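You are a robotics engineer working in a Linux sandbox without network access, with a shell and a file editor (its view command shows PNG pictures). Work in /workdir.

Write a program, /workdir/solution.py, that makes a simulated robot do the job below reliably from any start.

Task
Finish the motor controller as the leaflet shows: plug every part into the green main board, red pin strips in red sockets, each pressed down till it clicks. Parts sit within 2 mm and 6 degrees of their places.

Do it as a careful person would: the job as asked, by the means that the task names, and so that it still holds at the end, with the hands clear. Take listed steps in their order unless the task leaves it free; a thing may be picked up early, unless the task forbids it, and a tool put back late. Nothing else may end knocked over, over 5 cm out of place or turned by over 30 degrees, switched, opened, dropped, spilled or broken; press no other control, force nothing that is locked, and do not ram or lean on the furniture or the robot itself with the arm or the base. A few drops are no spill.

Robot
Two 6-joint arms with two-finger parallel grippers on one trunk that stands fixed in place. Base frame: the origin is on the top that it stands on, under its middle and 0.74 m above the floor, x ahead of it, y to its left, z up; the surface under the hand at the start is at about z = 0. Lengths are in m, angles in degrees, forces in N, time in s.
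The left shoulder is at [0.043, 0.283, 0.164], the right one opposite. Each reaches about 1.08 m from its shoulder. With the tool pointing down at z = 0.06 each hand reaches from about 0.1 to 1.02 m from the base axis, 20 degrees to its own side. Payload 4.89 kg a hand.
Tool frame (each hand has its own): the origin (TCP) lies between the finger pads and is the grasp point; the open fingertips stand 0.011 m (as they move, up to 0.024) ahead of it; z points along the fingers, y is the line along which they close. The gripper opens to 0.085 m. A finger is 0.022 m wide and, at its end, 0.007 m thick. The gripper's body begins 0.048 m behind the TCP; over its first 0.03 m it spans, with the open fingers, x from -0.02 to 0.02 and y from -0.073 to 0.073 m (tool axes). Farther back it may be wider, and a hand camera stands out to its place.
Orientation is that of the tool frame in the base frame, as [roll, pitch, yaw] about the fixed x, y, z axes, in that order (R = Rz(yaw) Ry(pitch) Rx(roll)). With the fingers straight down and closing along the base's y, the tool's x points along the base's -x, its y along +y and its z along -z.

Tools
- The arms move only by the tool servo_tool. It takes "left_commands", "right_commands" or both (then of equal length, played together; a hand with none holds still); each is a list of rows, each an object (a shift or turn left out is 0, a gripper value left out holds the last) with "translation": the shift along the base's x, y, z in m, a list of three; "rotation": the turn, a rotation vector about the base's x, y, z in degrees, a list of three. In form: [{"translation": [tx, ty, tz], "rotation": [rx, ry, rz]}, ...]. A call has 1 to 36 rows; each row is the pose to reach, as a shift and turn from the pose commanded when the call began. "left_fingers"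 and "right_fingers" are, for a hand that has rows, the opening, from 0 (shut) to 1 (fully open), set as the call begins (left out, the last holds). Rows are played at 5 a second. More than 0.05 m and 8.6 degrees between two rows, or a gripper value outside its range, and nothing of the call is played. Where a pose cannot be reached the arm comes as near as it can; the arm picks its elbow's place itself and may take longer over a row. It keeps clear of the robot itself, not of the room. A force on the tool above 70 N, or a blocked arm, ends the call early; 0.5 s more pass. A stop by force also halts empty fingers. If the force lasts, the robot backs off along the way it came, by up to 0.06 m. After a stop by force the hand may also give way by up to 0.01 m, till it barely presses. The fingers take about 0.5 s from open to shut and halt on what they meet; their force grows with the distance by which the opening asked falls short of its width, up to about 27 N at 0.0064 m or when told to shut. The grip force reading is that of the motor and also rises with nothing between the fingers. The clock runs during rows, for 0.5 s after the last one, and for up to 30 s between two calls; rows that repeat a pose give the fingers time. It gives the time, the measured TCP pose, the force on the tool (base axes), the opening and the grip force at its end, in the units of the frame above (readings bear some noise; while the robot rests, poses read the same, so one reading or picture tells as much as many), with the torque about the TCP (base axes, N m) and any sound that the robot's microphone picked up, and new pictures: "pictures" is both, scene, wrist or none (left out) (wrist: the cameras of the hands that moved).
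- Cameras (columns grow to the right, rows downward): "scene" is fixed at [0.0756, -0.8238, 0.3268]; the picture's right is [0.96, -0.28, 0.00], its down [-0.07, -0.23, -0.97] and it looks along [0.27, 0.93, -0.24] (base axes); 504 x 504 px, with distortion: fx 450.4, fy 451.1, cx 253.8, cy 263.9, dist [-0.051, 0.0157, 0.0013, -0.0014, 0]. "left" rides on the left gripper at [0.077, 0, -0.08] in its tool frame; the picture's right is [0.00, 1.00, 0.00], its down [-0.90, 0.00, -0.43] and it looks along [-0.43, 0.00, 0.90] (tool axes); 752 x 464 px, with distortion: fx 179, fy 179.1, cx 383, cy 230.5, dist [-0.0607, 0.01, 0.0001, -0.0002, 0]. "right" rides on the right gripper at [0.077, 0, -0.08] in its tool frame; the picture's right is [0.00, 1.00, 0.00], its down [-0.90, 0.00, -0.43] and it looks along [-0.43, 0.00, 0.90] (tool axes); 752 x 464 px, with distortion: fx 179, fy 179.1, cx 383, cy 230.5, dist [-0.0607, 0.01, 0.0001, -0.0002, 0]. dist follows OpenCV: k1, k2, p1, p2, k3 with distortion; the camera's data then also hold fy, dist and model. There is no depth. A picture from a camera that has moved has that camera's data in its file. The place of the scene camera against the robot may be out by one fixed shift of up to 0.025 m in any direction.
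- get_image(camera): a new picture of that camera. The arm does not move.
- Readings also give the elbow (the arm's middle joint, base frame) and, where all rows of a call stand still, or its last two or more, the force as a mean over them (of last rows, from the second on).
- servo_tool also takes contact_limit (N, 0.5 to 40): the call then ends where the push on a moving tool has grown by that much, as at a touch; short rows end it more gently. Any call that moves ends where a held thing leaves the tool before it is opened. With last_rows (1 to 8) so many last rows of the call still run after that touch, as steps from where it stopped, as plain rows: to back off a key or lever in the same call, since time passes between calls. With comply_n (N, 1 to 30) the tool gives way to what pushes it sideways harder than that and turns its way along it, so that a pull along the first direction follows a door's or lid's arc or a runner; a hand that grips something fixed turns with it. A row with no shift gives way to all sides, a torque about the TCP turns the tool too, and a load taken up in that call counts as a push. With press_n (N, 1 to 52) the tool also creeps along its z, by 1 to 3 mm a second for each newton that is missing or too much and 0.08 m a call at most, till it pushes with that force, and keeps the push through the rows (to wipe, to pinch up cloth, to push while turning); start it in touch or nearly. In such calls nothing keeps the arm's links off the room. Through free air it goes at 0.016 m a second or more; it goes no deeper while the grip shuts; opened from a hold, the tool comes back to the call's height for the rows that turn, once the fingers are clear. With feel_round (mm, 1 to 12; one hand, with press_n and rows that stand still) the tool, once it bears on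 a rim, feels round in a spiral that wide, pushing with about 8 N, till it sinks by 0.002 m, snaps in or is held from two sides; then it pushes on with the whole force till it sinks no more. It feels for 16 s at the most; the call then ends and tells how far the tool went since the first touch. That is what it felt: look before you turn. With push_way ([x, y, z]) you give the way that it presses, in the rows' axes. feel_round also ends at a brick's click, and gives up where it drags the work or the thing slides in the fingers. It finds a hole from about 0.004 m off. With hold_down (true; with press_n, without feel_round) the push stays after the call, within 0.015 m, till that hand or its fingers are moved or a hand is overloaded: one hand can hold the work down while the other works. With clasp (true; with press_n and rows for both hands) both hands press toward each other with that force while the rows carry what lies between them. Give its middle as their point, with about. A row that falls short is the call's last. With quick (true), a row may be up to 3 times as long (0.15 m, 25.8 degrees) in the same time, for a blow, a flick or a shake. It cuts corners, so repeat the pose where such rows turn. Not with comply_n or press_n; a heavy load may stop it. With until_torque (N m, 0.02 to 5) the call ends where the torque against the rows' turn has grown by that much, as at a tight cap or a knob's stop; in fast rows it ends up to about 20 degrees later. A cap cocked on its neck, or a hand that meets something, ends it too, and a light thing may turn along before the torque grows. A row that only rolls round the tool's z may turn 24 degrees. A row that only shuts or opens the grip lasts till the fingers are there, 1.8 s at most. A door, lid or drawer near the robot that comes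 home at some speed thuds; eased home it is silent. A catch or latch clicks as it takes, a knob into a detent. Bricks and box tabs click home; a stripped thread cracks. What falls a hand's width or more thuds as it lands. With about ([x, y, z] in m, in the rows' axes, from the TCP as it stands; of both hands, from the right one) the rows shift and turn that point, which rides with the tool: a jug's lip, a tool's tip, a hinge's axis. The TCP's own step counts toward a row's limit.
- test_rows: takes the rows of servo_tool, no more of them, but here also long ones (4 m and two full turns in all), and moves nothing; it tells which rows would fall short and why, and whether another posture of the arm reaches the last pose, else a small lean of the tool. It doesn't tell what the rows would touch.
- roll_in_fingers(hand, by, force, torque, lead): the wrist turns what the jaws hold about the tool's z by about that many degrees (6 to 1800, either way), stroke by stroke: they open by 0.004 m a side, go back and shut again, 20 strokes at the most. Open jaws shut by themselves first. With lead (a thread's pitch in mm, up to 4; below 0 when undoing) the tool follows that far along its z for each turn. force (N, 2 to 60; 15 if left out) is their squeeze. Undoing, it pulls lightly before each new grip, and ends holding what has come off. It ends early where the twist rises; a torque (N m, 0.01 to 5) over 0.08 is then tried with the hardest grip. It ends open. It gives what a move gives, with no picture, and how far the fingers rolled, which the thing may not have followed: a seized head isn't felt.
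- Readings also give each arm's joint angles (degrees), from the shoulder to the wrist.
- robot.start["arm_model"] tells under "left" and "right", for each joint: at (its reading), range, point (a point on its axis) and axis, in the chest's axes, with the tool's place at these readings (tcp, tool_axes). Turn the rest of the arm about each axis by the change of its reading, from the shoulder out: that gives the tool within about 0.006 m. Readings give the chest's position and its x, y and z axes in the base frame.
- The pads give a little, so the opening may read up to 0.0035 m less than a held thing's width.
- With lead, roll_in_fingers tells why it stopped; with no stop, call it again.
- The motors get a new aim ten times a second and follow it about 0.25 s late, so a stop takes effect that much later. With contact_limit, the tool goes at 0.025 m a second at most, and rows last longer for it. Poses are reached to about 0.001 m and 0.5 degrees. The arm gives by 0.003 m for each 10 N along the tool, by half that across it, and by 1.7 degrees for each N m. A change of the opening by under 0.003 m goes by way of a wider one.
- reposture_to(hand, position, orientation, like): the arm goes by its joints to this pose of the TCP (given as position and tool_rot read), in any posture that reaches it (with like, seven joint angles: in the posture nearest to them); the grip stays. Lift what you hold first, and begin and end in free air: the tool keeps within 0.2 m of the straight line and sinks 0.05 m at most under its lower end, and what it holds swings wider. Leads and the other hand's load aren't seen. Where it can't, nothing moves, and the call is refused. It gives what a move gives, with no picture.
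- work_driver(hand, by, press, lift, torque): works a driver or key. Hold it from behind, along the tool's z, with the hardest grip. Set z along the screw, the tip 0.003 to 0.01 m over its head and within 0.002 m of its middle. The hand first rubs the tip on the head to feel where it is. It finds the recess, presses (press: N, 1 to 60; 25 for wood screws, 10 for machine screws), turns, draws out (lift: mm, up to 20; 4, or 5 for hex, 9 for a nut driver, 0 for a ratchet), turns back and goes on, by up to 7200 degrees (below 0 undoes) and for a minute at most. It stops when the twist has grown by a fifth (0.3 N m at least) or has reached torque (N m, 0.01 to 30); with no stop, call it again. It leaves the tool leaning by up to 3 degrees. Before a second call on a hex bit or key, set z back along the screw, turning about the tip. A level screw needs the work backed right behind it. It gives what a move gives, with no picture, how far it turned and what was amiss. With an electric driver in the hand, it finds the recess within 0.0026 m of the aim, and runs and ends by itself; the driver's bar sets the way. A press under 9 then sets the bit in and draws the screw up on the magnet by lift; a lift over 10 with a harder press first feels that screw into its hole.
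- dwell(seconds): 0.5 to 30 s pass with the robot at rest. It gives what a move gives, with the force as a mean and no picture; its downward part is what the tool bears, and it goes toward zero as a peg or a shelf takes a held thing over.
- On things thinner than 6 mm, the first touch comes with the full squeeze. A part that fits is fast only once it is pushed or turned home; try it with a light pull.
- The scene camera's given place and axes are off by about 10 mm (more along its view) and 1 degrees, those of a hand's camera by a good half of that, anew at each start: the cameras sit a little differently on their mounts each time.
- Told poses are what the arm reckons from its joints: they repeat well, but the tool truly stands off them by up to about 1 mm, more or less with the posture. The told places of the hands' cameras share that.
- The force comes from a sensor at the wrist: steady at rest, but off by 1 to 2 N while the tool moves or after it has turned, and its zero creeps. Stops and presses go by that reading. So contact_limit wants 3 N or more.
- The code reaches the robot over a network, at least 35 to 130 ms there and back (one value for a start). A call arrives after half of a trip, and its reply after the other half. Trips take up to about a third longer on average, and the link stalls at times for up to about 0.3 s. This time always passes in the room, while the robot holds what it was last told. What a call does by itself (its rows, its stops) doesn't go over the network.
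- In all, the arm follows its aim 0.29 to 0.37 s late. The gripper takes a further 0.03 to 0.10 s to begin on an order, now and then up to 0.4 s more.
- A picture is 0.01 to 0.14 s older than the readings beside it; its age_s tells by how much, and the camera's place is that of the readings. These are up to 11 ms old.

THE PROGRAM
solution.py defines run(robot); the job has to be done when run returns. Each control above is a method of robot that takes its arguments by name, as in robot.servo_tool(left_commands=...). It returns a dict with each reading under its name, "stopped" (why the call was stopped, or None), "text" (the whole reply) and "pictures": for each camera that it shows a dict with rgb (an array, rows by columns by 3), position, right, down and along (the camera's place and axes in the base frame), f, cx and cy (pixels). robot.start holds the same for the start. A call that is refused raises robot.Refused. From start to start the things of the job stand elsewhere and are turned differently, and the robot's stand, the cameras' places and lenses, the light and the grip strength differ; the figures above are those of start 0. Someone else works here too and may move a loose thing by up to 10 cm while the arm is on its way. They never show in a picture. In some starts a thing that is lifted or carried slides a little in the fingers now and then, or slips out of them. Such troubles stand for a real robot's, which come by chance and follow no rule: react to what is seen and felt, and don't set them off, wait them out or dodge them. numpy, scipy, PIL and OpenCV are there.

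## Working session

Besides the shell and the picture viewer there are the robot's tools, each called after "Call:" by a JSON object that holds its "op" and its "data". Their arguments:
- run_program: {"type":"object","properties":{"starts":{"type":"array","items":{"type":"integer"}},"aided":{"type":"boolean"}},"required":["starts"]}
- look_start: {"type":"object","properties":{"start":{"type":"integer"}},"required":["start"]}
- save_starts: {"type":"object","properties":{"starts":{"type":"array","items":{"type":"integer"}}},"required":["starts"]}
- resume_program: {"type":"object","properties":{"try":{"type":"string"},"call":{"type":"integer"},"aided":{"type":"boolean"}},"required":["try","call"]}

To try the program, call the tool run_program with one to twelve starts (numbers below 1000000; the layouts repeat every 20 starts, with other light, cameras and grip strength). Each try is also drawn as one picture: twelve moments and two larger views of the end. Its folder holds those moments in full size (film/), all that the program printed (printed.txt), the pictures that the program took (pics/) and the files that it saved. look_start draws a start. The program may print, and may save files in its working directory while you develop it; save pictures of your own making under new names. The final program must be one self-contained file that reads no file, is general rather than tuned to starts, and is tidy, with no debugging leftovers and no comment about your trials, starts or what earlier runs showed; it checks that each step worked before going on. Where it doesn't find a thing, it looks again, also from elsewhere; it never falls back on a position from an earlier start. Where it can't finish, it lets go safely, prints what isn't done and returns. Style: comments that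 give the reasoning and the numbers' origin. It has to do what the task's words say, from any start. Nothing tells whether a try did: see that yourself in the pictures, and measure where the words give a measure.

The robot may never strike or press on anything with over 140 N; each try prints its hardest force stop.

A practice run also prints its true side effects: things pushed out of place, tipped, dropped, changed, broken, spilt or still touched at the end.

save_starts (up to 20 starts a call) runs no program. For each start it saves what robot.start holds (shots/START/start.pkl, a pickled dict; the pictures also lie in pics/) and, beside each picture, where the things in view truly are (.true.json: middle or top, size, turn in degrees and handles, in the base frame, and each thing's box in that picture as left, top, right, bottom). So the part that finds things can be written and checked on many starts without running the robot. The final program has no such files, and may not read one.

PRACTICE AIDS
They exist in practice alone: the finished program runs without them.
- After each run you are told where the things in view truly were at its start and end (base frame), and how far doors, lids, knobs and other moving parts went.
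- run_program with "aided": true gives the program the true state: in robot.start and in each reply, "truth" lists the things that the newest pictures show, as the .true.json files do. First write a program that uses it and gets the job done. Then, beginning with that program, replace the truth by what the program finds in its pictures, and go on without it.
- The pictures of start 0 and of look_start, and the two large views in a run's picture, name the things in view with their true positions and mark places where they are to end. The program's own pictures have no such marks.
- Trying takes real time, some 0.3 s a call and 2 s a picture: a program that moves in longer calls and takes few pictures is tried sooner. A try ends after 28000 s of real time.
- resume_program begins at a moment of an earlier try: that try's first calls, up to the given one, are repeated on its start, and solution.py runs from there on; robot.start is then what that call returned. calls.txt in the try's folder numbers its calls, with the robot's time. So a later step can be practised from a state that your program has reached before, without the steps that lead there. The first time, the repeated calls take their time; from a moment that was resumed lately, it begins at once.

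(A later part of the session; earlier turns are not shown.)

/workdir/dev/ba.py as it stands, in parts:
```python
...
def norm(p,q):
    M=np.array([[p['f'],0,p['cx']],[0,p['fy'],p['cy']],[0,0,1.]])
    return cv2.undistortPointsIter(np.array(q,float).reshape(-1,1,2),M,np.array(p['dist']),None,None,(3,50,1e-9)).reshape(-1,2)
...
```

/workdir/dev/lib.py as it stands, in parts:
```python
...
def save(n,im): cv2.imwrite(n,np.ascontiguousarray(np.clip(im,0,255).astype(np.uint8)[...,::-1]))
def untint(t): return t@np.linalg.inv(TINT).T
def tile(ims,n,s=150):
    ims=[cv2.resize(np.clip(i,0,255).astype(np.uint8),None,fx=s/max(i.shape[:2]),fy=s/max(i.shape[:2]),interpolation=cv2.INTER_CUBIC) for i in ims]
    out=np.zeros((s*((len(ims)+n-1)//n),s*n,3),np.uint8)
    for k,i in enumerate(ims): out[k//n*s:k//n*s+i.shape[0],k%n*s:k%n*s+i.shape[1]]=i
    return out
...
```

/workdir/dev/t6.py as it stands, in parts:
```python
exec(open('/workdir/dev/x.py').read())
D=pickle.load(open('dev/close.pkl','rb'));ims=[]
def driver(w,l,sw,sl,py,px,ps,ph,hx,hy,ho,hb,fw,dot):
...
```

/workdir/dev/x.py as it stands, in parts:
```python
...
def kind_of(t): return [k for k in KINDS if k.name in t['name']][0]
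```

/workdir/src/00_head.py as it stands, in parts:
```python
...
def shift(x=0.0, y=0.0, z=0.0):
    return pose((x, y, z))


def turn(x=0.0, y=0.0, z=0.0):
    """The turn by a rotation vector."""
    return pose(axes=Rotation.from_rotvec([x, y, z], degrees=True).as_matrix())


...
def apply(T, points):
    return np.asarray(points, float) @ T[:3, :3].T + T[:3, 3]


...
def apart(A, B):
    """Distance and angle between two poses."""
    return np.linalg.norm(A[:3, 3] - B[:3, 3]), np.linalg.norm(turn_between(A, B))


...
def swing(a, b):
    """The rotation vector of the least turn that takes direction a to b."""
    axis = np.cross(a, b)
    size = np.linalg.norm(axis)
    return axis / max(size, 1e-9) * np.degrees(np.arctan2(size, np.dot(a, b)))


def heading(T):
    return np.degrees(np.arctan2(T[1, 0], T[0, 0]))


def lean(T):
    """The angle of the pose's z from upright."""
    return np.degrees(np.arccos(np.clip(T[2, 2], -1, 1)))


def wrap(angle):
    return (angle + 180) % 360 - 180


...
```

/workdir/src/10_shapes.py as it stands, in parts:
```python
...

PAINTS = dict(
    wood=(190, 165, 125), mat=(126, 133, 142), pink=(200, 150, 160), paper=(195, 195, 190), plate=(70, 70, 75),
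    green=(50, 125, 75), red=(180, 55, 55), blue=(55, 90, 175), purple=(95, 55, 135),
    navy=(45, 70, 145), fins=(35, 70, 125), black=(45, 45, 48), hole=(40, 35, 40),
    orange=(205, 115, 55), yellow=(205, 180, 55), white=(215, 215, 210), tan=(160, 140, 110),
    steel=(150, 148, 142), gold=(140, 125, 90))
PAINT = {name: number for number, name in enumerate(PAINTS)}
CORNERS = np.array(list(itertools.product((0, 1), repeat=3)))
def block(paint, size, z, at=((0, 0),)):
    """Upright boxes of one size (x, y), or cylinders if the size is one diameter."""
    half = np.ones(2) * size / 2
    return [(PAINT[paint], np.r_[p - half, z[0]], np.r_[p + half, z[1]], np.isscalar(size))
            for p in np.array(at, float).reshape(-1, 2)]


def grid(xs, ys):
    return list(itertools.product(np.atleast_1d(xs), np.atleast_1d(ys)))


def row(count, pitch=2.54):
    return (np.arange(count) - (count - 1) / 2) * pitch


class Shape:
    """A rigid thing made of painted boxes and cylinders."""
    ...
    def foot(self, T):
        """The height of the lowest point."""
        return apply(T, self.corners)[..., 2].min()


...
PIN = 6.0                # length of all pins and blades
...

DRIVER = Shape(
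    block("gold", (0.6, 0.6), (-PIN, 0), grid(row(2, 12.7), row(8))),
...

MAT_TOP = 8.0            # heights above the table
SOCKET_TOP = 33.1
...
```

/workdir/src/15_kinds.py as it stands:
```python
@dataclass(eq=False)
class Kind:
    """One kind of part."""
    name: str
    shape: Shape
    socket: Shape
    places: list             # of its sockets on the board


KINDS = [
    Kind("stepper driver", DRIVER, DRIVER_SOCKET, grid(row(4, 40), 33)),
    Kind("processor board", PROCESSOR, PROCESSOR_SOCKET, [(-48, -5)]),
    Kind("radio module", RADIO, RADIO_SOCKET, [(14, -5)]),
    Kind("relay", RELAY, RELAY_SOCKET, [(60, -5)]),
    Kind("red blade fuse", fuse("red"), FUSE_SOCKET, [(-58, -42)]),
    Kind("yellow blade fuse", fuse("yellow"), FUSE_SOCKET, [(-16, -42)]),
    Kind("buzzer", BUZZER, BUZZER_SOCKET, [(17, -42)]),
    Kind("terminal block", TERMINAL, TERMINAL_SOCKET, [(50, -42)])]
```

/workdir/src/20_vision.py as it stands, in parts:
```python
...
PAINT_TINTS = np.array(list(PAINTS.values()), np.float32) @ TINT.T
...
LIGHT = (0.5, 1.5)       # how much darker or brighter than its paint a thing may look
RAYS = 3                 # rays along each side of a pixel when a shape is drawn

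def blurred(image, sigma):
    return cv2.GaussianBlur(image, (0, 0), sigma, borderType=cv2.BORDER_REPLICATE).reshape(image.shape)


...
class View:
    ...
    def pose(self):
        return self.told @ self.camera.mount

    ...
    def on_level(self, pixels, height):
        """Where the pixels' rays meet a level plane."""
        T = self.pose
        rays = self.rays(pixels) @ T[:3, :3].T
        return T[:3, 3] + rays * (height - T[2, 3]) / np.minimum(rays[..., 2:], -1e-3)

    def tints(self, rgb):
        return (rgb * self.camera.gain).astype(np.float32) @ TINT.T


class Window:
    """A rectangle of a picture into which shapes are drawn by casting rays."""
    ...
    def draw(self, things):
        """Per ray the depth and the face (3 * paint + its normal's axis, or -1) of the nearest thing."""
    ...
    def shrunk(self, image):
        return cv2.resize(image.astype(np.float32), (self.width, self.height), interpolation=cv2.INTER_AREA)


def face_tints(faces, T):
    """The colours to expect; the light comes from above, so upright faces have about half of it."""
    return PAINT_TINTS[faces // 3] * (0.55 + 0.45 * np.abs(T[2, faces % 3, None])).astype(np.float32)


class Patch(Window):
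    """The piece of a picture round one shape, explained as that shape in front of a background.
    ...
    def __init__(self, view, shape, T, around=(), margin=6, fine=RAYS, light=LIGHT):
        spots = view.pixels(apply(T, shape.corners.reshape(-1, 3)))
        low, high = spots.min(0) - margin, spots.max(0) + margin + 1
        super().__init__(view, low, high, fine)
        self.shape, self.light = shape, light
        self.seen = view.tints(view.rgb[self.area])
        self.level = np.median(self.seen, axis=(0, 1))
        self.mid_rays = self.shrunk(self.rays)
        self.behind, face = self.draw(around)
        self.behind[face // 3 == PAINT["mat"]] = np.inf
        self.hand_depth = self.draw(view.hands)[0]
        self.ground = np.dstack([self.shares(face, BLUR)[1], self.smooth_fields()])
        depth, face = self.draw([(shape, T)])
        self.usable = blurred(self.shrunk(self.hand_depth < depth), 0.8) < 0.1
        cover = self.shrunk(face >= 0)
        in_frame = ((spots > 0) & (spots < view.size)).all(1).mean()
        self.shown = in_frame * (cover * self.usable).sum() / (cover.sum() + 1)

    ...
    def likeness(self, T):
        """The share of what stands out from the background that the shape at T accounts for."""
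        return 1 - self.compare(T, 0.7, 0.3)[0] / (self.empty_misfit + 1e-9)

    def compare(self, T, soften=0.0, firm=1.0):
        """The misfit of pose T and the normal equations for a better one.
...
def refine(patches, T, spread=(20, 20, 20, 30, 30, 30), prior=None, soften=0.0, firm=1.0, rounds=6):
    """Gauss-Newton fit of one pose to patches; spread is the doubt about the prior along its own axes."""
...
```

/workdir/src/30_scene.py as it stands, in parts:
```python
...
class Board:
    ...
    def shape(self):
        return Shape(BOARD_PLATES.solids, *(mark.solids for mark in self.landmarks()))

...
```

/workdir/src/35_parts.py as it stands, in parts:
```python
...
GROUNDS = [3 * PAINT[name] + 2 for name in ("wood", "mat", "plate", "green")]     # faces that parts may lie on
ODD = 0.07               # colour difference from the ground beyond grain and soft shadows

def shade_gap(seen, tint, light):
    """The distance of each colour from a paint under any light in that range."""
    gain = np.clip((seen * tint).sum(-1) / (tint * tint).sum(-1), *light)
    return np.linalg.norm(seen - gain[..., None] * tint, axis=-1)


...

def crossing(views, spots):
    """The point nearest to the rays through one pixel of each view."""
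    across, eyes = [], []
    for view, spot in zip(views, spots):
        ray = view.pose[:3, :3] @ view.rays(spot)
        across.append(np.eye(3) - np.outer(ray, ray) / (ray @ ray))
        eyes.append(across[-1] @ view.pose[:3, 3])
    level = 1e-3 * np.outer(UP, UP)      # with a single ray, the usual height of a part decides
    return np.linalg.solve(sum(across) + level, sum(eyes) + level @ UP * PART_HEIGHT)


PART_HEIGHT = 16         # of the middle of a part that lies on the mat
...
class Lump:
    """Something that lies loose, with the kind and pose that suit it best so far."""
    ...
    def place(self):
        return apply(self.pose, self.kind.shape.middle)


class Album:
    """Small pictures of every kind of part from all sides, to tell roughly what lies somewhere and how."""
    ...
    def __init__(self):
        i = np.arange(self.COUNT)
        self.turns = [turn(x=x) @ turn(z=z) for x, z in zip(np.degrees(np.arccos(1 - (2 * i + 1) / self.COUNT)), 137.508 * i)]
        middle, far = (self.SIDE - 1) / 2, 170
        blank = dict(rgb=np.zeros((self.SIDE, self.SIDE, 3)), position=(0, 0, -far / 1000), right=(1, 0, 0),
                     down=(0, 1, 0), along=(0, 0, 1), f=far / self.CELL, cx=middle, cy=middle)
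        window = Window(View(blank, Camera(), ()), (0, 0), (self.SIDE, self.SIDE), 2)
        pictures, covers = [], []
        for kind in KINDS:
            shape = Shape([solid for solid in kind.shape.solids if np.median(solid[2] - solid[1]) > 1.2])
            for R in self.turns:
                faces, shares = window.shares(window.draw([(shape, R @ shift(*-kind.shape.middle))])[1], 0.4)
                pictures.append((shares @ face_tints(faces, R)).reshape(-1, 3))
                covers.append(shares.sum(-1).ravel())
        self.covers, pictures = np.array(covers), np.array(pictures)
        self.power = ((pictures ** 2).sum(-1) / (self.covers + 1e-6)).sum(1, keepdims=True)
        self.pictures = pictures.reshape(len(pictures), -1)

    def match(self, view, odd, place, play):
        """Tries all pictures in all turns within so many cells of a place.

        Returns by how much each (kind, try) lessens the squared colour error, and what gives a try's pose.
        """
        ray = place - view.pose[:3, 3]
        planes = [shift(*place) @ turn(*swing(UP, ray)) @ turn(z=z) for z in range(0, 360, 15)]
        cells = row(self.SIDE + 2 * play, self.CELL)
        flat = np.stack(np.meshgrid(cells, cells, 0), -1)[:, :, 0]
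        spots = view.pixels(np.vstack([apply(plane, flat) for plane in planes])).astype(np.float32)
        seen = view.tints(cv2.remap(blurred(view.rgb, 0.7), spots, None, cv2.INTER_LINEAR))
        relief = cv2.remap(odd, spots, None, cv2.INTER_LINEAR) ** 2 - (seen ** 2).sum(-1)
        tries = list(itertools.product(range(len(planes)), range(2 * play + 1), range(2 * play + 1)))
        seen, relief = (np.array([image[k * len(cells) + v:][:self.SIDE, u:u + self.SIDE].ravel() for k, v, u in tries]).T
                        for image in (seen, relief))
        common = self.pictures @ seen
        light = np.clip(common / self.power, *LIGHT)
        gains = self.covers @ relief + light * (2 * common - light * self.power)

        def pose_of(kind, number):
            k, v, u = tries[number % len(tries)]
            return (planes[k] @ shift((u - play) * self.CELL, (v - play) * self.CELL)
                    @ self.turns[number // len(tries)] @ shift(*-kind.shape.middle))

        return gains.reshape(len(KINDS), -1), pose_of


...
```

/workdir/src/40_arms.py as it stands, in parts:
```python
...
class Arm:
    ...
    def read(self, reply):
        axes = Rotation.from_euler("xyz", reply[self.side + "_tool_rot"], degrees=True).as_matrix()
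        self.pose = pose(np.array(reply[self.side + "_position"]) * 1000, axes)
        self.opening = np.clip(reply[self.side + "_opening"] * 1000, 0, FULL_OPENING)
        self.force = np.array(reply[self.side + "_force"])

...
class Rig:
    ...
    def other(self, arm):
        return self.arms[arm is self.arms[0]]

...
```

View /tmp/a.png

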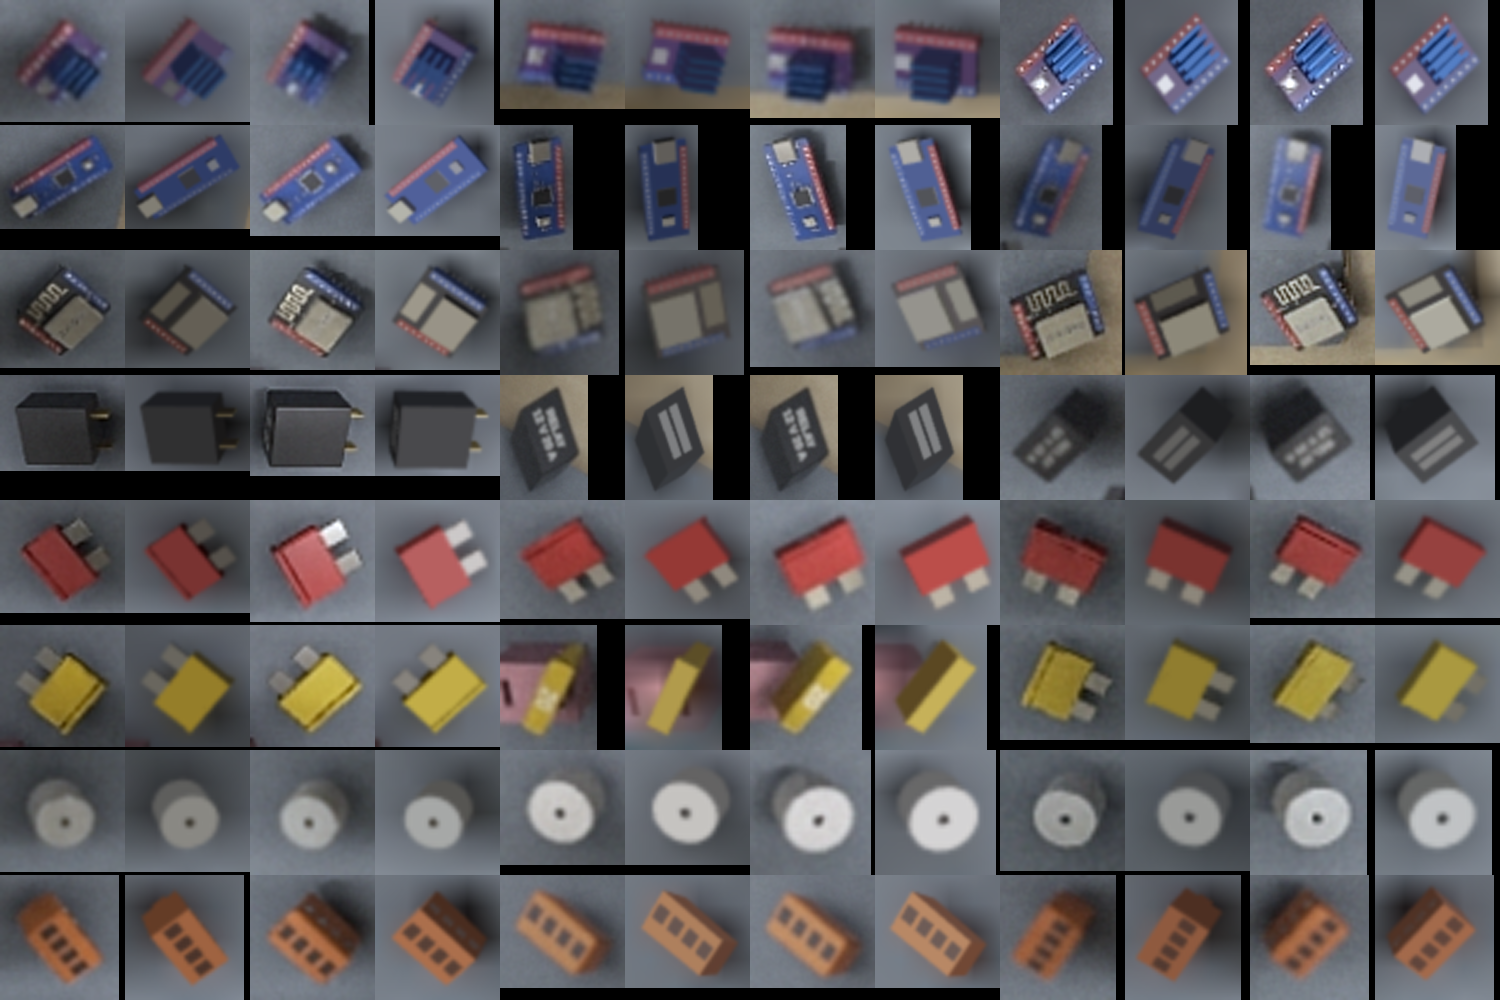

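```bash
cd /workdir && python3 - <<'E'
p='src/10_shapes.py';s=open(p).read()
a=s.index('PAINTS = dict(');b=s.index('PAINT = {')
s=s[:a]+'''PAINTS = dict(
    wood=(190, 165, 125), mat=(126, 133, 142), pink=(200, 150, 160), paper=(185, 185, 182), plate=(70, 70, 75),
    green=(50, 125, 75), red=(175, 65, 62), blue=(55, 90, 175), rose=(140, 80, 86), slate=(76, 90, 140),
    purple=(86, 66, 112), navy=(68, 82, 134), fins=(50, 76, 126), black=(60, 60, 63), hole=(58, 50, 50),
    orange=(186, 118, 80), yellow=(180, 156, 66), white=(192, 191, 190), tan=(160, 140, 110),
    steel=(145, 141, 132), gold=(125, 110, 80), ink=(122, 122, 118))
'''+s[b:]
a=s.index('DRIVER = Shape(');b=s.index('MAT_TOP = 8.0')
s=s[:a]+'''
def pin_strips(size, red_at, pins):
    """A red and a blue strip with their pins below and the solder dots above."""
    return (block("rose", size, (0, 4.2), red_at) + block("slate", size, (0, 4.2), np.negative(red_at))
            + block("gold", (0.6, 0.6), (-PIN, 0), pins) + block("white", (0.8, 0.8), (4.2, 4.7), pins))


def fuse(paint, first_digit):
    return Shape(block(paint, (18.3, 3.8), (0, 10.8)), block(paint, (19.1, 5.1), (10.8, 12.5)),
                 block("steel", (5.2, 0.7), (-PIN, 0), grid(row(2, 9.5), 0)),
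                 block("paper", (first_digit, 3.4), (12.4, 12.52), (-1.5, 0)),
                 block("paper", (0.9, 3.4), (12.4, 12.52), grid((0.7, 2.4), 0)))


DRIVER = Shape(
    pin_strips((2.7, 20.3), (-6.35, 0), grid(row(2, 12.7), row(8))), block("purple", (15.5, 20.2), (2.5, 4.1)),
    block("white", (3.7, 3.7), (4.1, 5.8), (0, -7.6)),
    block("fins", (9, 9), (4.1, 6.8), (0, 1.55)), block("fins", (1.1, 9), (6.8, 15), grid(row(4, 2.63), 1.55)))
PROCESSOR = Shape(
    pin_strips((38.1, 2.7), (0, 7.62), grid(row(15), row(2, 15.24))), block("navy", (43.3, 17.8), (2.5, 4.1)),
    block("steel", (8.9, 7.7), (4.1, 7.9), (-19.1, 0)), block("black", (7.5, 7.5), (4.1, 5.1), (1.9, 0)),
    block("paper", (3.8, 4.5), (4.1, 5.5), (13, 0)))
RADIO = Shape(
    pin_strips((2.7, 20.3), (-11, 0), grid(row(2, 22), row(8))), block("black", (24.6, 24), (2.5, 4.1)),
    block("steel", (15.8, 13.4), (4.1, 7.1), (0, -4.2)), block("ink", (14, 6.2), (4.1, 4.15), (-0.6, 8.1)))
RELAY = Shape(
    block("black", (22.7, 15.5), (0, 25)), block("gold", (0.8, 6.3), (-PIN, 0), grid(row(2, 12.6), 0)),
    block("ink", (15, 3.6), (24.9, 25.02), (0, 2.2)), block("ink", (17.5, 2.6), (24.9, 25.02), (0, -2.3)))
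BUZZER = Shape(block("white", 14, (0, 11)), block("hole", 2.2, (10.9, 11.02)),
               block("steel", (0.7, 0.7), (-PIN, 0), grid(row(2, 7.6), 0)))
TERMINAL = Shape(block("orange", (20.9, 13), (0, 15.7)), block("orange", (17.3, 5), (-PIN, 0)),
                 block("hole", (3.4, 4.6), (15.6, 15.72), grid(row(4, 5.08), 0.55)),
                 block("steel", (3.4, 0.1), (8, 11.4), grid(row(4, 5.08), -6.5)))

'''+s[b:]
open(p,'w').write(s)
p='src/15_kinds.py';s=open(p).read()
s=s.replace('fuse("red")','fuse("red", 1.1)').replace('fuse("yellow")','fuse("yellow", 1.7)');open(p,'w').write(s)

p='src/35_parts.py';s=open(p).read()
a=s.index('def shade_gap');b=s.index('def crossing')
s=s[:a]+'''class Sight:
    """A view beside what it would show without the loose parts: each pixel's nearest known colour."""

    def __init__(self, view, things):
        self.view = view
        self.seen = seen = view.tints(blurred(view.rgb, 0.8))
        face = Window(view, (0, 0), view.size, 1).draw(things)[1]
        self.bare = seen.copy()
        self.odd = np.where((face >= 0) & (view.free > 0), np.float32(9), np.float32(0))
        for number in np.unique(face[face >= 0]):
            region = (face == number).astype(np.uint8)
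            near = np.nonzero(cv2.dilate(region, np.ones((5, 5))))
            inner = cv2.erode(region, np.ones((5, 5)))[1::4, 1::4, None].astype(np.float32)
            if number in GROUNDS and inner.sum() > 30:
                tint, light, trust = self.ground(inner)[near], (0.85, 1.0), 1.0
            else:
                tint, light, trust = PAINT_TINTS[number // 3], (0.25, 1.5), 0.6
            gain = np.clip((seen[near] * tint).sum(-1) / (tint * tint).sum(-1), *light)
            gap = trust * (seen[near] - gain[:, None] * tint)
            size = np.linalg.norm(gap, axis=1)
            self.bare[near] = np.where((size < self.odd[near])[:, None], seen[near] - gap, self.bare[near])
            self.odd[near] = np.minimum(self.odd[near], size)

    def ground(self, region):
        """A broad face's own colour: its local mean, with less and less regard to what differs from it."""
        small = self.seen[1::4, 1::4]
        usual = ground = np.median(small[region[..., 0] > 0], axis=0)
        for width in (18, 10, 7):
            weight = region / (1 + ((small - ground) ** 2).sum(-1, keepdims=True) / 0.04 ** 2) ** 2
            ground = (blurred(weight * small, width) + 1e-4 * usual) / (blurred(weight, width) + 1e-4)
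        return cv2.resize(ground, self.seen.shape[1::-1])

    def blobs(self):
        """Place and steepness of the ray for each odd area that has about the size of a part."""
        mask = cv2.morphologyEx((self.odd > ODD).astype(np.uint8), cv2.MORPH_CLOSE, np.ones((3, 3)))
        _, _, stats, middles = cv2.connectedComponentsWithStats(cv2.morphologyEx(mask, cv2.MORPH_OPEN, np.ones((4, 4))))
        for pixels, middle in zip(stats[1:, cv2.CC_STAT_AREA], middles[1:]):
            place, *sides = self.view.on_level(middle + [[0, 0], [1, 0], [0, 1]], PART_HEIGHT)
            ray = self.view.pose[:3, 3] - place
            steep = ray[2] / np.linalg.norm(ray)
            if 45 < pixels * np.linalg.norm(np.cross(*(sides - place))) * steep < 2500 and steep > 0.62:
                yield place, steep


'''+s[b:]
a=s.index('    def match(self');s=s[:a]+'''    def match(self, sight, place, play):
        """Tries all pictures in all turns within so many cells of a place.

        Returns by how much each (kind, try) lessens the squared colour error, and what gives a try's pose.
        """
        facing = shift(*place) @ turn(*swing(UP, place - sight.view.pose[:3, 3]))
        planes = [facing @ turn(z=z) for z in range(0, 360, 15)]
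        cells = row(self.SIDE + 2 * play, self.CELL)
        flat = np.stack(np.meshgrid(cells, cells, 0), -1)[:, :, 0]
        spots = sight.view.pixels(np.vstack([apply(plane, flat) for plane in planes])).astype(np.float32)
        seen, bare = (blurred(cv2.remap(image, spots, None, cv2.INTER_LINEAR, borderMode=cv2.BORDER_REPLICATE), 0.5)
                      for image in (sight.seen, sight.bare))
        tries = list(itertools.product(range(len(planes)), range(2 * play + 1), range(2 * play + 1)))

        def crops(image):
            return np.array([image[k * len(cells) + v:][:self.SIDE, u:u + self.SIDE].ravel() for k, v, u in tries]).T

        # With a part the place shows light * picture + (1 - cover) * bare; the light is solved for.
        common = self.pictures @ crops(seen - bare) + (self.pictures * self.covers.repeat(3, 1)) @ crops(bare)
        light = np.clip(common / self.power, *LIGHT)
        gains = (light * (2 * common - light * self.power) - 2 * self.covers @ crops(((seen - bare) * bare).sum(-1))
                 - self.covers ** 2 @ crops((bare ** 2).sum(-1)))

        def pose_of(kind, number):
            k, v, u = tries[number % len(tries)]
            return (planes[k] @ shift((u - play) * self.CELL, (v - play) * self.CELL)
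                    @ self.turns[number // len(tries)] @ shift(*-kind.shape.middle))

        return gains.reshape(len(KINDS), -1), pose_of
'''
s=s.replace('''            shape = Shape([solid for solid in kind.shape.solids if np.median(solid[2] - solid[1]) > 1.2])
''','').replace("window.draw([(shape, R @ shift(*-kind.shape.middle))])[1], 0.4)","window.draw([(kind.shape, R @ shift(*-kind.shape.middle))])[1], 0.7)").replace("(self.SIDE, self.SIDE), 2)","(self.SIDE, self.SIDE), RAYS)")
s=s.replace('''        self.covers, pictures = np.array(covers), np.array(pictures)
        self.power = ((pictures ** 2).sum(-1) / (self.covers + 1e-6)).sum(1, keepdims=True)
        self.pictures = pictures.reshape(len(pictures), -1)
''','''        self.covers, self.pictures = np.array(covers), np.array(pictures)
        self.power = (self.pictures ** 2).sum(1, keepdims=True)
''').replace("pictures.append((shares @ face_tints(faces, R)).reshape(-1, 3))","pictures.append((shares @ face_tints(faces, R)).ravel())")
open(p,'w').write(s)
E
cat > dev/t3.py <<'E'
exec(open('/workdir/dev/x.py').read())
t=time.time();A=Album();print(time.time()-t)
for d in pickle.load(open('dev/close.pkl','rb')):
        t=d['t'];c=np.array(t['centre'])*1e3;G=[]
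        for v in d['V']:
            s=Sight(v,d['known']);t0=time.time();g,f=A.match(s,c,2);G.append(g.max(1));dt=time.time()-t0
        G=np.sum(G,0);k=KINDS.index(kind_of(t))
        if np.sort(G)[-2]>.8*G[k] or d['s']==1:print(d['s'],'  %-22s'%t['name'],G,'' if G.argmax()==k else 'WRONG')
print(dt)
E
python3 dev/t3.py
```

```text
0.9550971984863281
1   white buzzer           [ 0.09  0.51  0.78  1.13 -0.15  0.08  0.66 -1.97] WRONG
1   orange terminal block  [ 3.66  5.97  6.32  5.4   7.96  7.28  2.43 10.51] 
1   black radio module     [ 1.69  1.76  2.02  1.88 -0.01  0.11  1.23 -0.93] 
1   purple stepper driver  [ 2.54  2.19  1.79  1.6   0.38  0.1   1.21 -1.78] 
1   purple stepper driver  [ 2.1   1.39  1.3   0.72  0.81  0.2   0.72 -1.47] 
1   blue processor board   [ 1.94  4.87  0.77 -0.02 -0.16 -0.45  0.12 -3.85] 
1   purple stepper driver  [ 2.75  1.55  0.85 -0.91 -0.54 -0.66 -0.13 -5.51] 
1   purple stepper driver  [ 2.43  1.91  1.19  0.57 -0.29 -0.48  0.43 -3.67] 
1   red blade fuse         [4.12 5.91 6.81 3.95 9.45 5.41 2.4  8.59] 
1   yellow blade fuse      [ 2.11  5.66  5.68  4.42  5.82 12.77  2.62  9.69] 
1   black relay            [3.29 4.9  5.48 6.65 1.12 1.3  1.98 2.08] 
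5   black relay            [3.66 4.39 4.87 5.   2.06 2.5  2.41 3.  ] 
5   black radio module     [ 0.66  0.89  1.96  1.83  0.25  0.39  0.9  -0.59] 
5   purple stepper driver  [ 1.76  1.46  1.19  0.9  -0.26 -0.35  0.6  -2.84] 
5   red blade fuse         [ 5.2   8.01  8.97  4.66 14.77  8.18  2.75 12.98] 
6   purple stepper driver  [ 2.29  1.94  1.49  1.14  0.08 -0.25  0.76 -2.28] 
6   red blade fuse         [3.55 5.37 5.87 3.78 9.2  5.31 2.09 8.23] 
8   black radio module     [2.01 2.5  2.96 2.72 1.43 1.53 1.85 1.39] 
8   purple stepper driver  [ 1.95  1.7   1.26  1.05  0.06 -0.31  0.69 -2.09] 
8   purple stepper driver  [ 2.67  2.31  2.    1.62  0.05  0.02  0.88 -2.21] 
8   black relay            [4.21 4.77 5.12 5.33 1.84 1.94 2.81 2.29] 
8   white buzzer           [-0.16  0.24  0.61  1.03 -0.19  0.03  0.86 -2.15] WRONG
9   black relay            [3.65 4.65 5.09 5.75 1.17 1.24 2.04 1.89] 
9   purple stepper driver  [ 2.41  2.24  2.01  1.76  0.11 -0.03  1.16 -1.85] 
9   purple stepper driver  [5.6  5.44 5.07 4.82 1.58 1.39 3.73 1.45] 
9   yellow blade fuse      [ 1.72  5.1   5.21  4.3   5.26 10.41  2.38  8.46] 
9   black radio module     [3.91 4.34 5.63 5.78 0.96 1.12 2.85 1.49] WRONG
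9   red blade fuse         [ 4.61  7.07  7.94  3.86 12.68  6.9   2.32 11.02] 
18   purple stepper driver  [ 1.9   1.59  1.1   0.74  0.03 -0.27  0.46 -2.3 ] 
18   purple stepper driver  [5.02 4.54 4.13 3.67 0.84 0.67 3.37 0.23] 
18   red blade fuse         [ 4.95  8.11  8.97  3.33 15.1   8.25  2.47 13.17] 
18   black relay            [6.64 7.96 9.09 9.74 3.61 4.16 4.57 6.15] 
0.06452822685241699
```

```bash
cd /workdir && cat >> src/35_parts.py <<'E'

    def guesses(self, sights, place):
        """The likeliest kinds and poses of what lies near a place, and how well each kind suits."""
        matches = [self.match(sight, place, 3) for sight in sights]
        odds = sum(gains.max(1) for gains, _ in matches) / len(sights)
        views, out = [sight.view for sight in sights], []
        for k in np.argsort(-odds)[:3]:
            kind, middle = KINDS[k], KINDS[k].shape.middle
            spots = [view.pixels(apply(pose_of(kind, gains[k].argmax()), middle))
                     for view, (gains, pose_of) in zip(views, matches)]
            centre, poses = crossing(views, spots), []
            for view, (gains, pose_of) in zip(views, matches):
                eye, enough = view.pose[:3, 3], len(poses) + 5
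                best = np.argpartition(-gains[k], 400)[:400]
                for number in best[np.argsort(-gains[k, best])]:
                    T = pose_of(kind, number)
                    if len(poses) < enough and all(np.trace(T[:3, :3].T @ other[:3, :3]) < 2.6 for other in poses):
                        ray = apply(T, middle) - eye
                        poses.append(shift(*ray * ((centre - eye) @ ray / (ray @ ray) - 1)) @ T)
            out += [(kind, T) for T in poses]
        return out, odds

    def identify(self, sights, place, things):
        """What lies near a place and exactly how, from close views; None if it is no part."""
        guesses, odds = self.guesses(sights, place)
        kind, T = guesses[0]
        span = np.linalg.norm(kind.shape.size) * 0.7
        frame = Shape(block("black", (span, span), (-span / 2, span / 2))), shift(*apply(T, kind.shape.middle))
        for soften, fine, rounds, keep in ((1.2, 1, 3, 8), (0.7, 2, 5, 2), (0.3, RAYS, 5, 1)):
            patches = [Patch(sight.view, *frame, things, 4, fine) for sight in sights]
            fits = []
            for kind, T in guesses:
                for patch in patches:
                    patch.shape = kind.shape
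                fits.append((kind, refine(patches, T, (6, 6, 6, 30, 30, 30), soften=soften, firm=0.3, rounds=rounds)))
            fits.sort(key=lambda fit: fit[1].misfit)
            guesses = [(kind, fit.pose) for kind, fit in fits[:keep]]
            if keep == 2:
                guesses += [(guesses[0][0], twin) for twin in twins(*guesses[0])]
        kind, T = guesses[0]
        self.fits = fits
        self.like = np.mean([Patch(sight.view, kind.shape, T, things).likeness(T) for sight in sights])
        return Lump(kind, T, odds, True)


def twins(kind, T):
    """The poses, half a turn away, in which the part fills the same room."""
    return [T @ shift(*kind.shape.middle) @ turn(*axis) @ shift(*-kind.shape.middle) for axis in 180 * np.eye(3)]
E
cat > dev/t3.py <<'E'
exec(open('/workdir/dev/x.py').read())
A=Album();ims=[];rng=np.random.default_rng(0);t0=time.time()
for d in pickle.load(open('dev/close.pkl','rb')):
    t=d['t'];c=np.array(t['centre'])*1e3;S=[Sight(v,d['known']) for v in d['V']]
    l=A.identify(S,c+rng.normal(0,2,3),d['known']);dy=wrap(heading(l.pose)-t['yaw']);ok=l.kind is kind_of(t) and abs(lean(l.pose)-t['tilt'])<5 and (abs(dy)<4 or 'buz' in t['name'] or 'fuse' in t['name'] and abs(dy)>176)
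    rival=[f.misfit/A.fits[0][1].misfit for k,f in A.fits if k is not l.kind or apart(f.pose,l.pose)[1]>30][0]
    if not ok or A.like<.45 or rival<1.15 and not any(w in t['name'] for w in('fuse','buz')): print(d['s'],'%-22s'%t['name'],l.kind.name[:6],(l.place-c).round(1),'tilt %.0f/%d dyaw %.0f like %.2f rival %.2f'%(lean(l.pose),t['tilt'],dy,A.like,rival),'' if ok else 'BAD')
    if not ok:
        for v in d['V']:
            p=Patch(v,l.kind.shape,l.pose,d['known']);p.compare(l.pose,0,.3);ims+=[untint(p.seen),untint(p.model)]
print(time.time()-t0);save('/tmp/a.png',tile(ims,12,120))
E
python3 dev/t3.py
```

```text
1 white buzzer           buzzer [ 11.3  -3.7 -37.5] tilt 51/0 dyaw -118 like 0.19 rival 1.00 BAD
1 black radio module     radio  [ 0.  -0.2 -0.8] tilt 141/149 dyaw 0 like 0.53 rival 1.21 BAD
1 black relay            relay [ 1.6  0.4 -0.2] tilt 90/90 dyaw 1 like 0.65 rival 1.00 
5 black relay            relay [ 0.2  0.6 -0.8] tilt 92/90 dyaw 172 like 0.49 rival 1.00 BAD
5 black radio module     radio  [  8.4  -5.5 -17.3] tilt 14/0 dyaw -3 like 0.14 rival 1.41 BAD
8 black relay            relay [  8.4   1.4 -29.7] tilt 138/0 dyaw 171 like 0.01 rival 1.00 BAD
8 white buzzer           buzzer [ 12.1   8.4 -21.9] tilt 31/0 dyaw 90 like 0.35 rival 1.00 BAD
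9 orange terminal block  red bl [ 4.9 -0.5  2.9] tilt 130/0 dyaw -6 like 0.32 rival 1.00 BAD
9 black relay            relay [-0.3  0.1 -0.8] tilt 1/0 dyaw 0 like 0.75 rival 1.14 
18 black relay            relay [ 1.4  0.2 -1.2] tilt 89/90 dyaw 164 like 0.64 rival 1.00 BAD
106.585533618927
```

View /tmp/a.png

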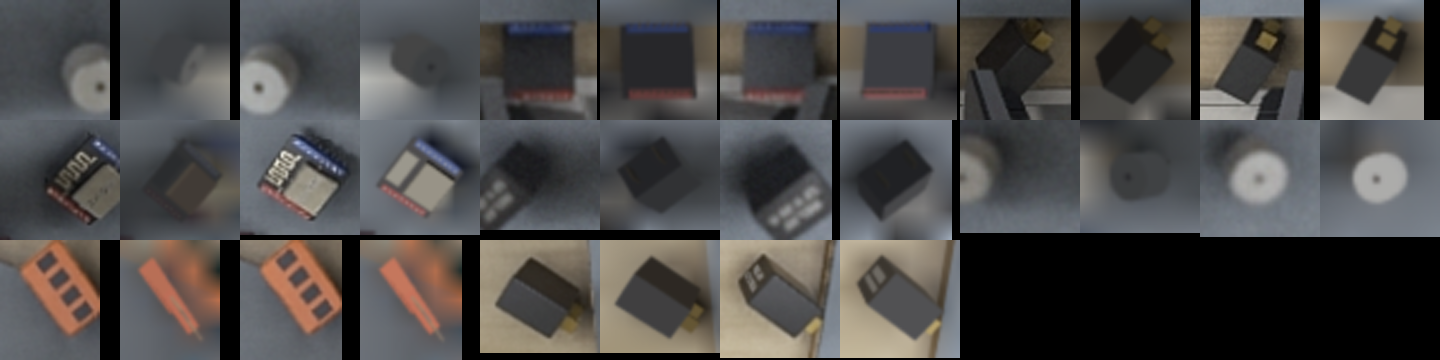

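```bash
cd /workdir && python3 - <<'E'
p='src/35_parts.py';s=open(p).read()
s=s.replace('''                pictures.append((shares @ face_tints(faces, R)).ravel())''','''                lit = np.where(faces % 3 == np.abs(R[2, :3]).argmax(), np.float32(1), np.float32(SIDE_LIGHT))
                pictures.append((shares * lit @ PAINT_TINTS[faces // 3]).ravel())''')
s=s.replace("np.clip(common / self.power, *LIGHT)","np.clip(common / self.power, 0.65, 1.4)")
s=s.replace('''        tries = list(itertools''','''        # Most of what is merely darker than the ground is taken for shadow.
        bare *= 0.35 + 0.65 * np.clip((seen * bare).sum(-1) / ((bare * bare).sum(-1) + 1e-6), 0.5, 1)[..., None]
        tries = list(itertools''')
a=s.index('    def guesses(');b=s.index('    def identify')
s=s[:a]+'''    def guesses(self, sights, place, things):
        """The likeliest kinds and poses of what lies near a place, and how well each kind suits."""
        matches = [self.match(sight, place, 3) for sight in sights]
        odds = sum(gains.max(1) for gains, _ in matches) / len(sights)
        views, out = [sight.view for sight in sights], []
        for k in np.argsort(-odds)[:3]:
            kind, middle = KINDS[k], KINDS[k].shape.middle
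            spots = [view.pixels(apply(pose_of(kind, gains[k].argmax()), middle))
                     for view, (gains, pose_of) in zip(views, matches)]
            centre, poses = crossing(views, spots), []
            for view, (gains, pose_of) in zip(views, matches):
                enough = len(poses) + 5
                best = np.argpartition(-gains[k], 300)[:300]
                for number in best[np.argsort(-gains[k, best])]:
                    T = pose_of(kind, number)
                    if len(poses) < enough and all(np.trace(T[:3, :3].T @ other[:3, :3]) < 2.6 for other in poses):
                        poses.append(T)
                        # Along its ray, a guess lies where the views agree or where it rests on the ground.
                        at = apply(T, middle)
                        ray = (at - view.pose[:3, 3]) / (at[2] - view.pose[2, 3])
                        rises = [ground_height(things, at) - kind.shape.foot(T), centre[2] - at[2]]
                        out += [(kind, shift(*ray * rise) @ T) for rise in rises[:1 + (3 < rises[1] - rises[0] < 40)]]
        return out, odds

'''+s[b:]
s=s.replace('''        guesses, odds = self.guesses(sights, place)
        kind, T = guesses[0]
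        span = np.linalg.norm(kind.shape.size) * 0.7
        frame = Shape(block("black", (span, span), (-span / 2, span / 2))), shift(*apply(T, kind.shape.middle))
        for soften, fine, rounds, keep in ((1.2, 1, 3, 8), (0.7, 2, 5, 2), (0.3, RAYS, 5, 1)):
            patches = [Patch(sight.view, *frame, things, 4, fine) for sight in sights]
''','''        guesses, odds = self.guesses(sights, place, things)
        for soften, fine, rounds, keep in ((1.2, 1, 3, 8), (0.7, 2, 5, 2), (0.3, RAYS, 5, 1)):
            # All guesses are judged on the same pixels.
            frame = Shape([(0, corner, corner, False) for kind, T in guesses for corner in apply(T, kind.shape.hull)])
            patches = [Patch(sight.view, frame, pose(), things, 3, fine) for sight in sights]
''')
s=s.replace('''def crossing(''','''def ground_height(things, place):
    """The height of the highest broad face under a place."""
    heights = [0.0]
    for shape, T in things:
        at = apply(inv(T), place)[:2]
        under = (shape.low[:, :2] < at).all(1) & (at < shape.high[:, :2]).all(1) & np.isin(3 * shape.paint + 2, GROUNDS)
        heights += list(shape.high[under, 2] + T[2, 3])
    return max(heights)


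def crossing(''')
open(p,'w').write(s)
p='src/20_vision.py';s=open(p).read()
s=s.replace('''    """The colours to expect; the light comes from above, so upright faces have about half of it."""
    return PAINT_TINTS[faces // 3] * (0.55 + 0.45 * np.abs''','''    """The colours to expect of a shape's faces."""
    return PAINT_TINTS[faces // 3] * (SIDE_LIGHT + (1 - SIDE_LIGHT) * np.abs''')
s=s.replace("RAYS = 3 ","SIDE_LIGHT = 0.55        # the light comes from above; upright faces get this much of it\nRAYS = 3 ")
s=s.replace('''        self.hand_depth = self.draw(view.hands)[0]
''','')
s=s.replace('''        self.usable = blurred(self.shrunk(self.hand_depth < depth), 0.8) < 0.1
''','''        self.usable = blurred(self.shrunk(self.draw(view.hands)[0] < depth), 0.8) < 0.1
''')
open(p,'w').write(s)
E
python3 dev/t3.py
```

```text
1 black radio module     radio  [-0.  -0.2 -0.7] tilt 141/149 dyaw 0 like 0.53 rival 1.27 BAD
1 black relay            relay [ 1.6  0.4 -0.2] tilt 90/90 dyaw 1 like 0.65 rival 1.01 
5 black relay            relay [ 0.3  0.5 -0.8] tilt 92/90 dyaw 177 like 0.50 rival 1.00 BAD
9 orange terminal block  termin [-0.7 -1.2 -0.4] tilt 9/0 dyaw -1 like 0.84 rival 1.52 BAD
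18 black relay            relay [ 1.4  0.2 -1.1] tilt 89/90 dyaw 165 like 0.64 rival 1.00 BAD
157.0178463459015
```

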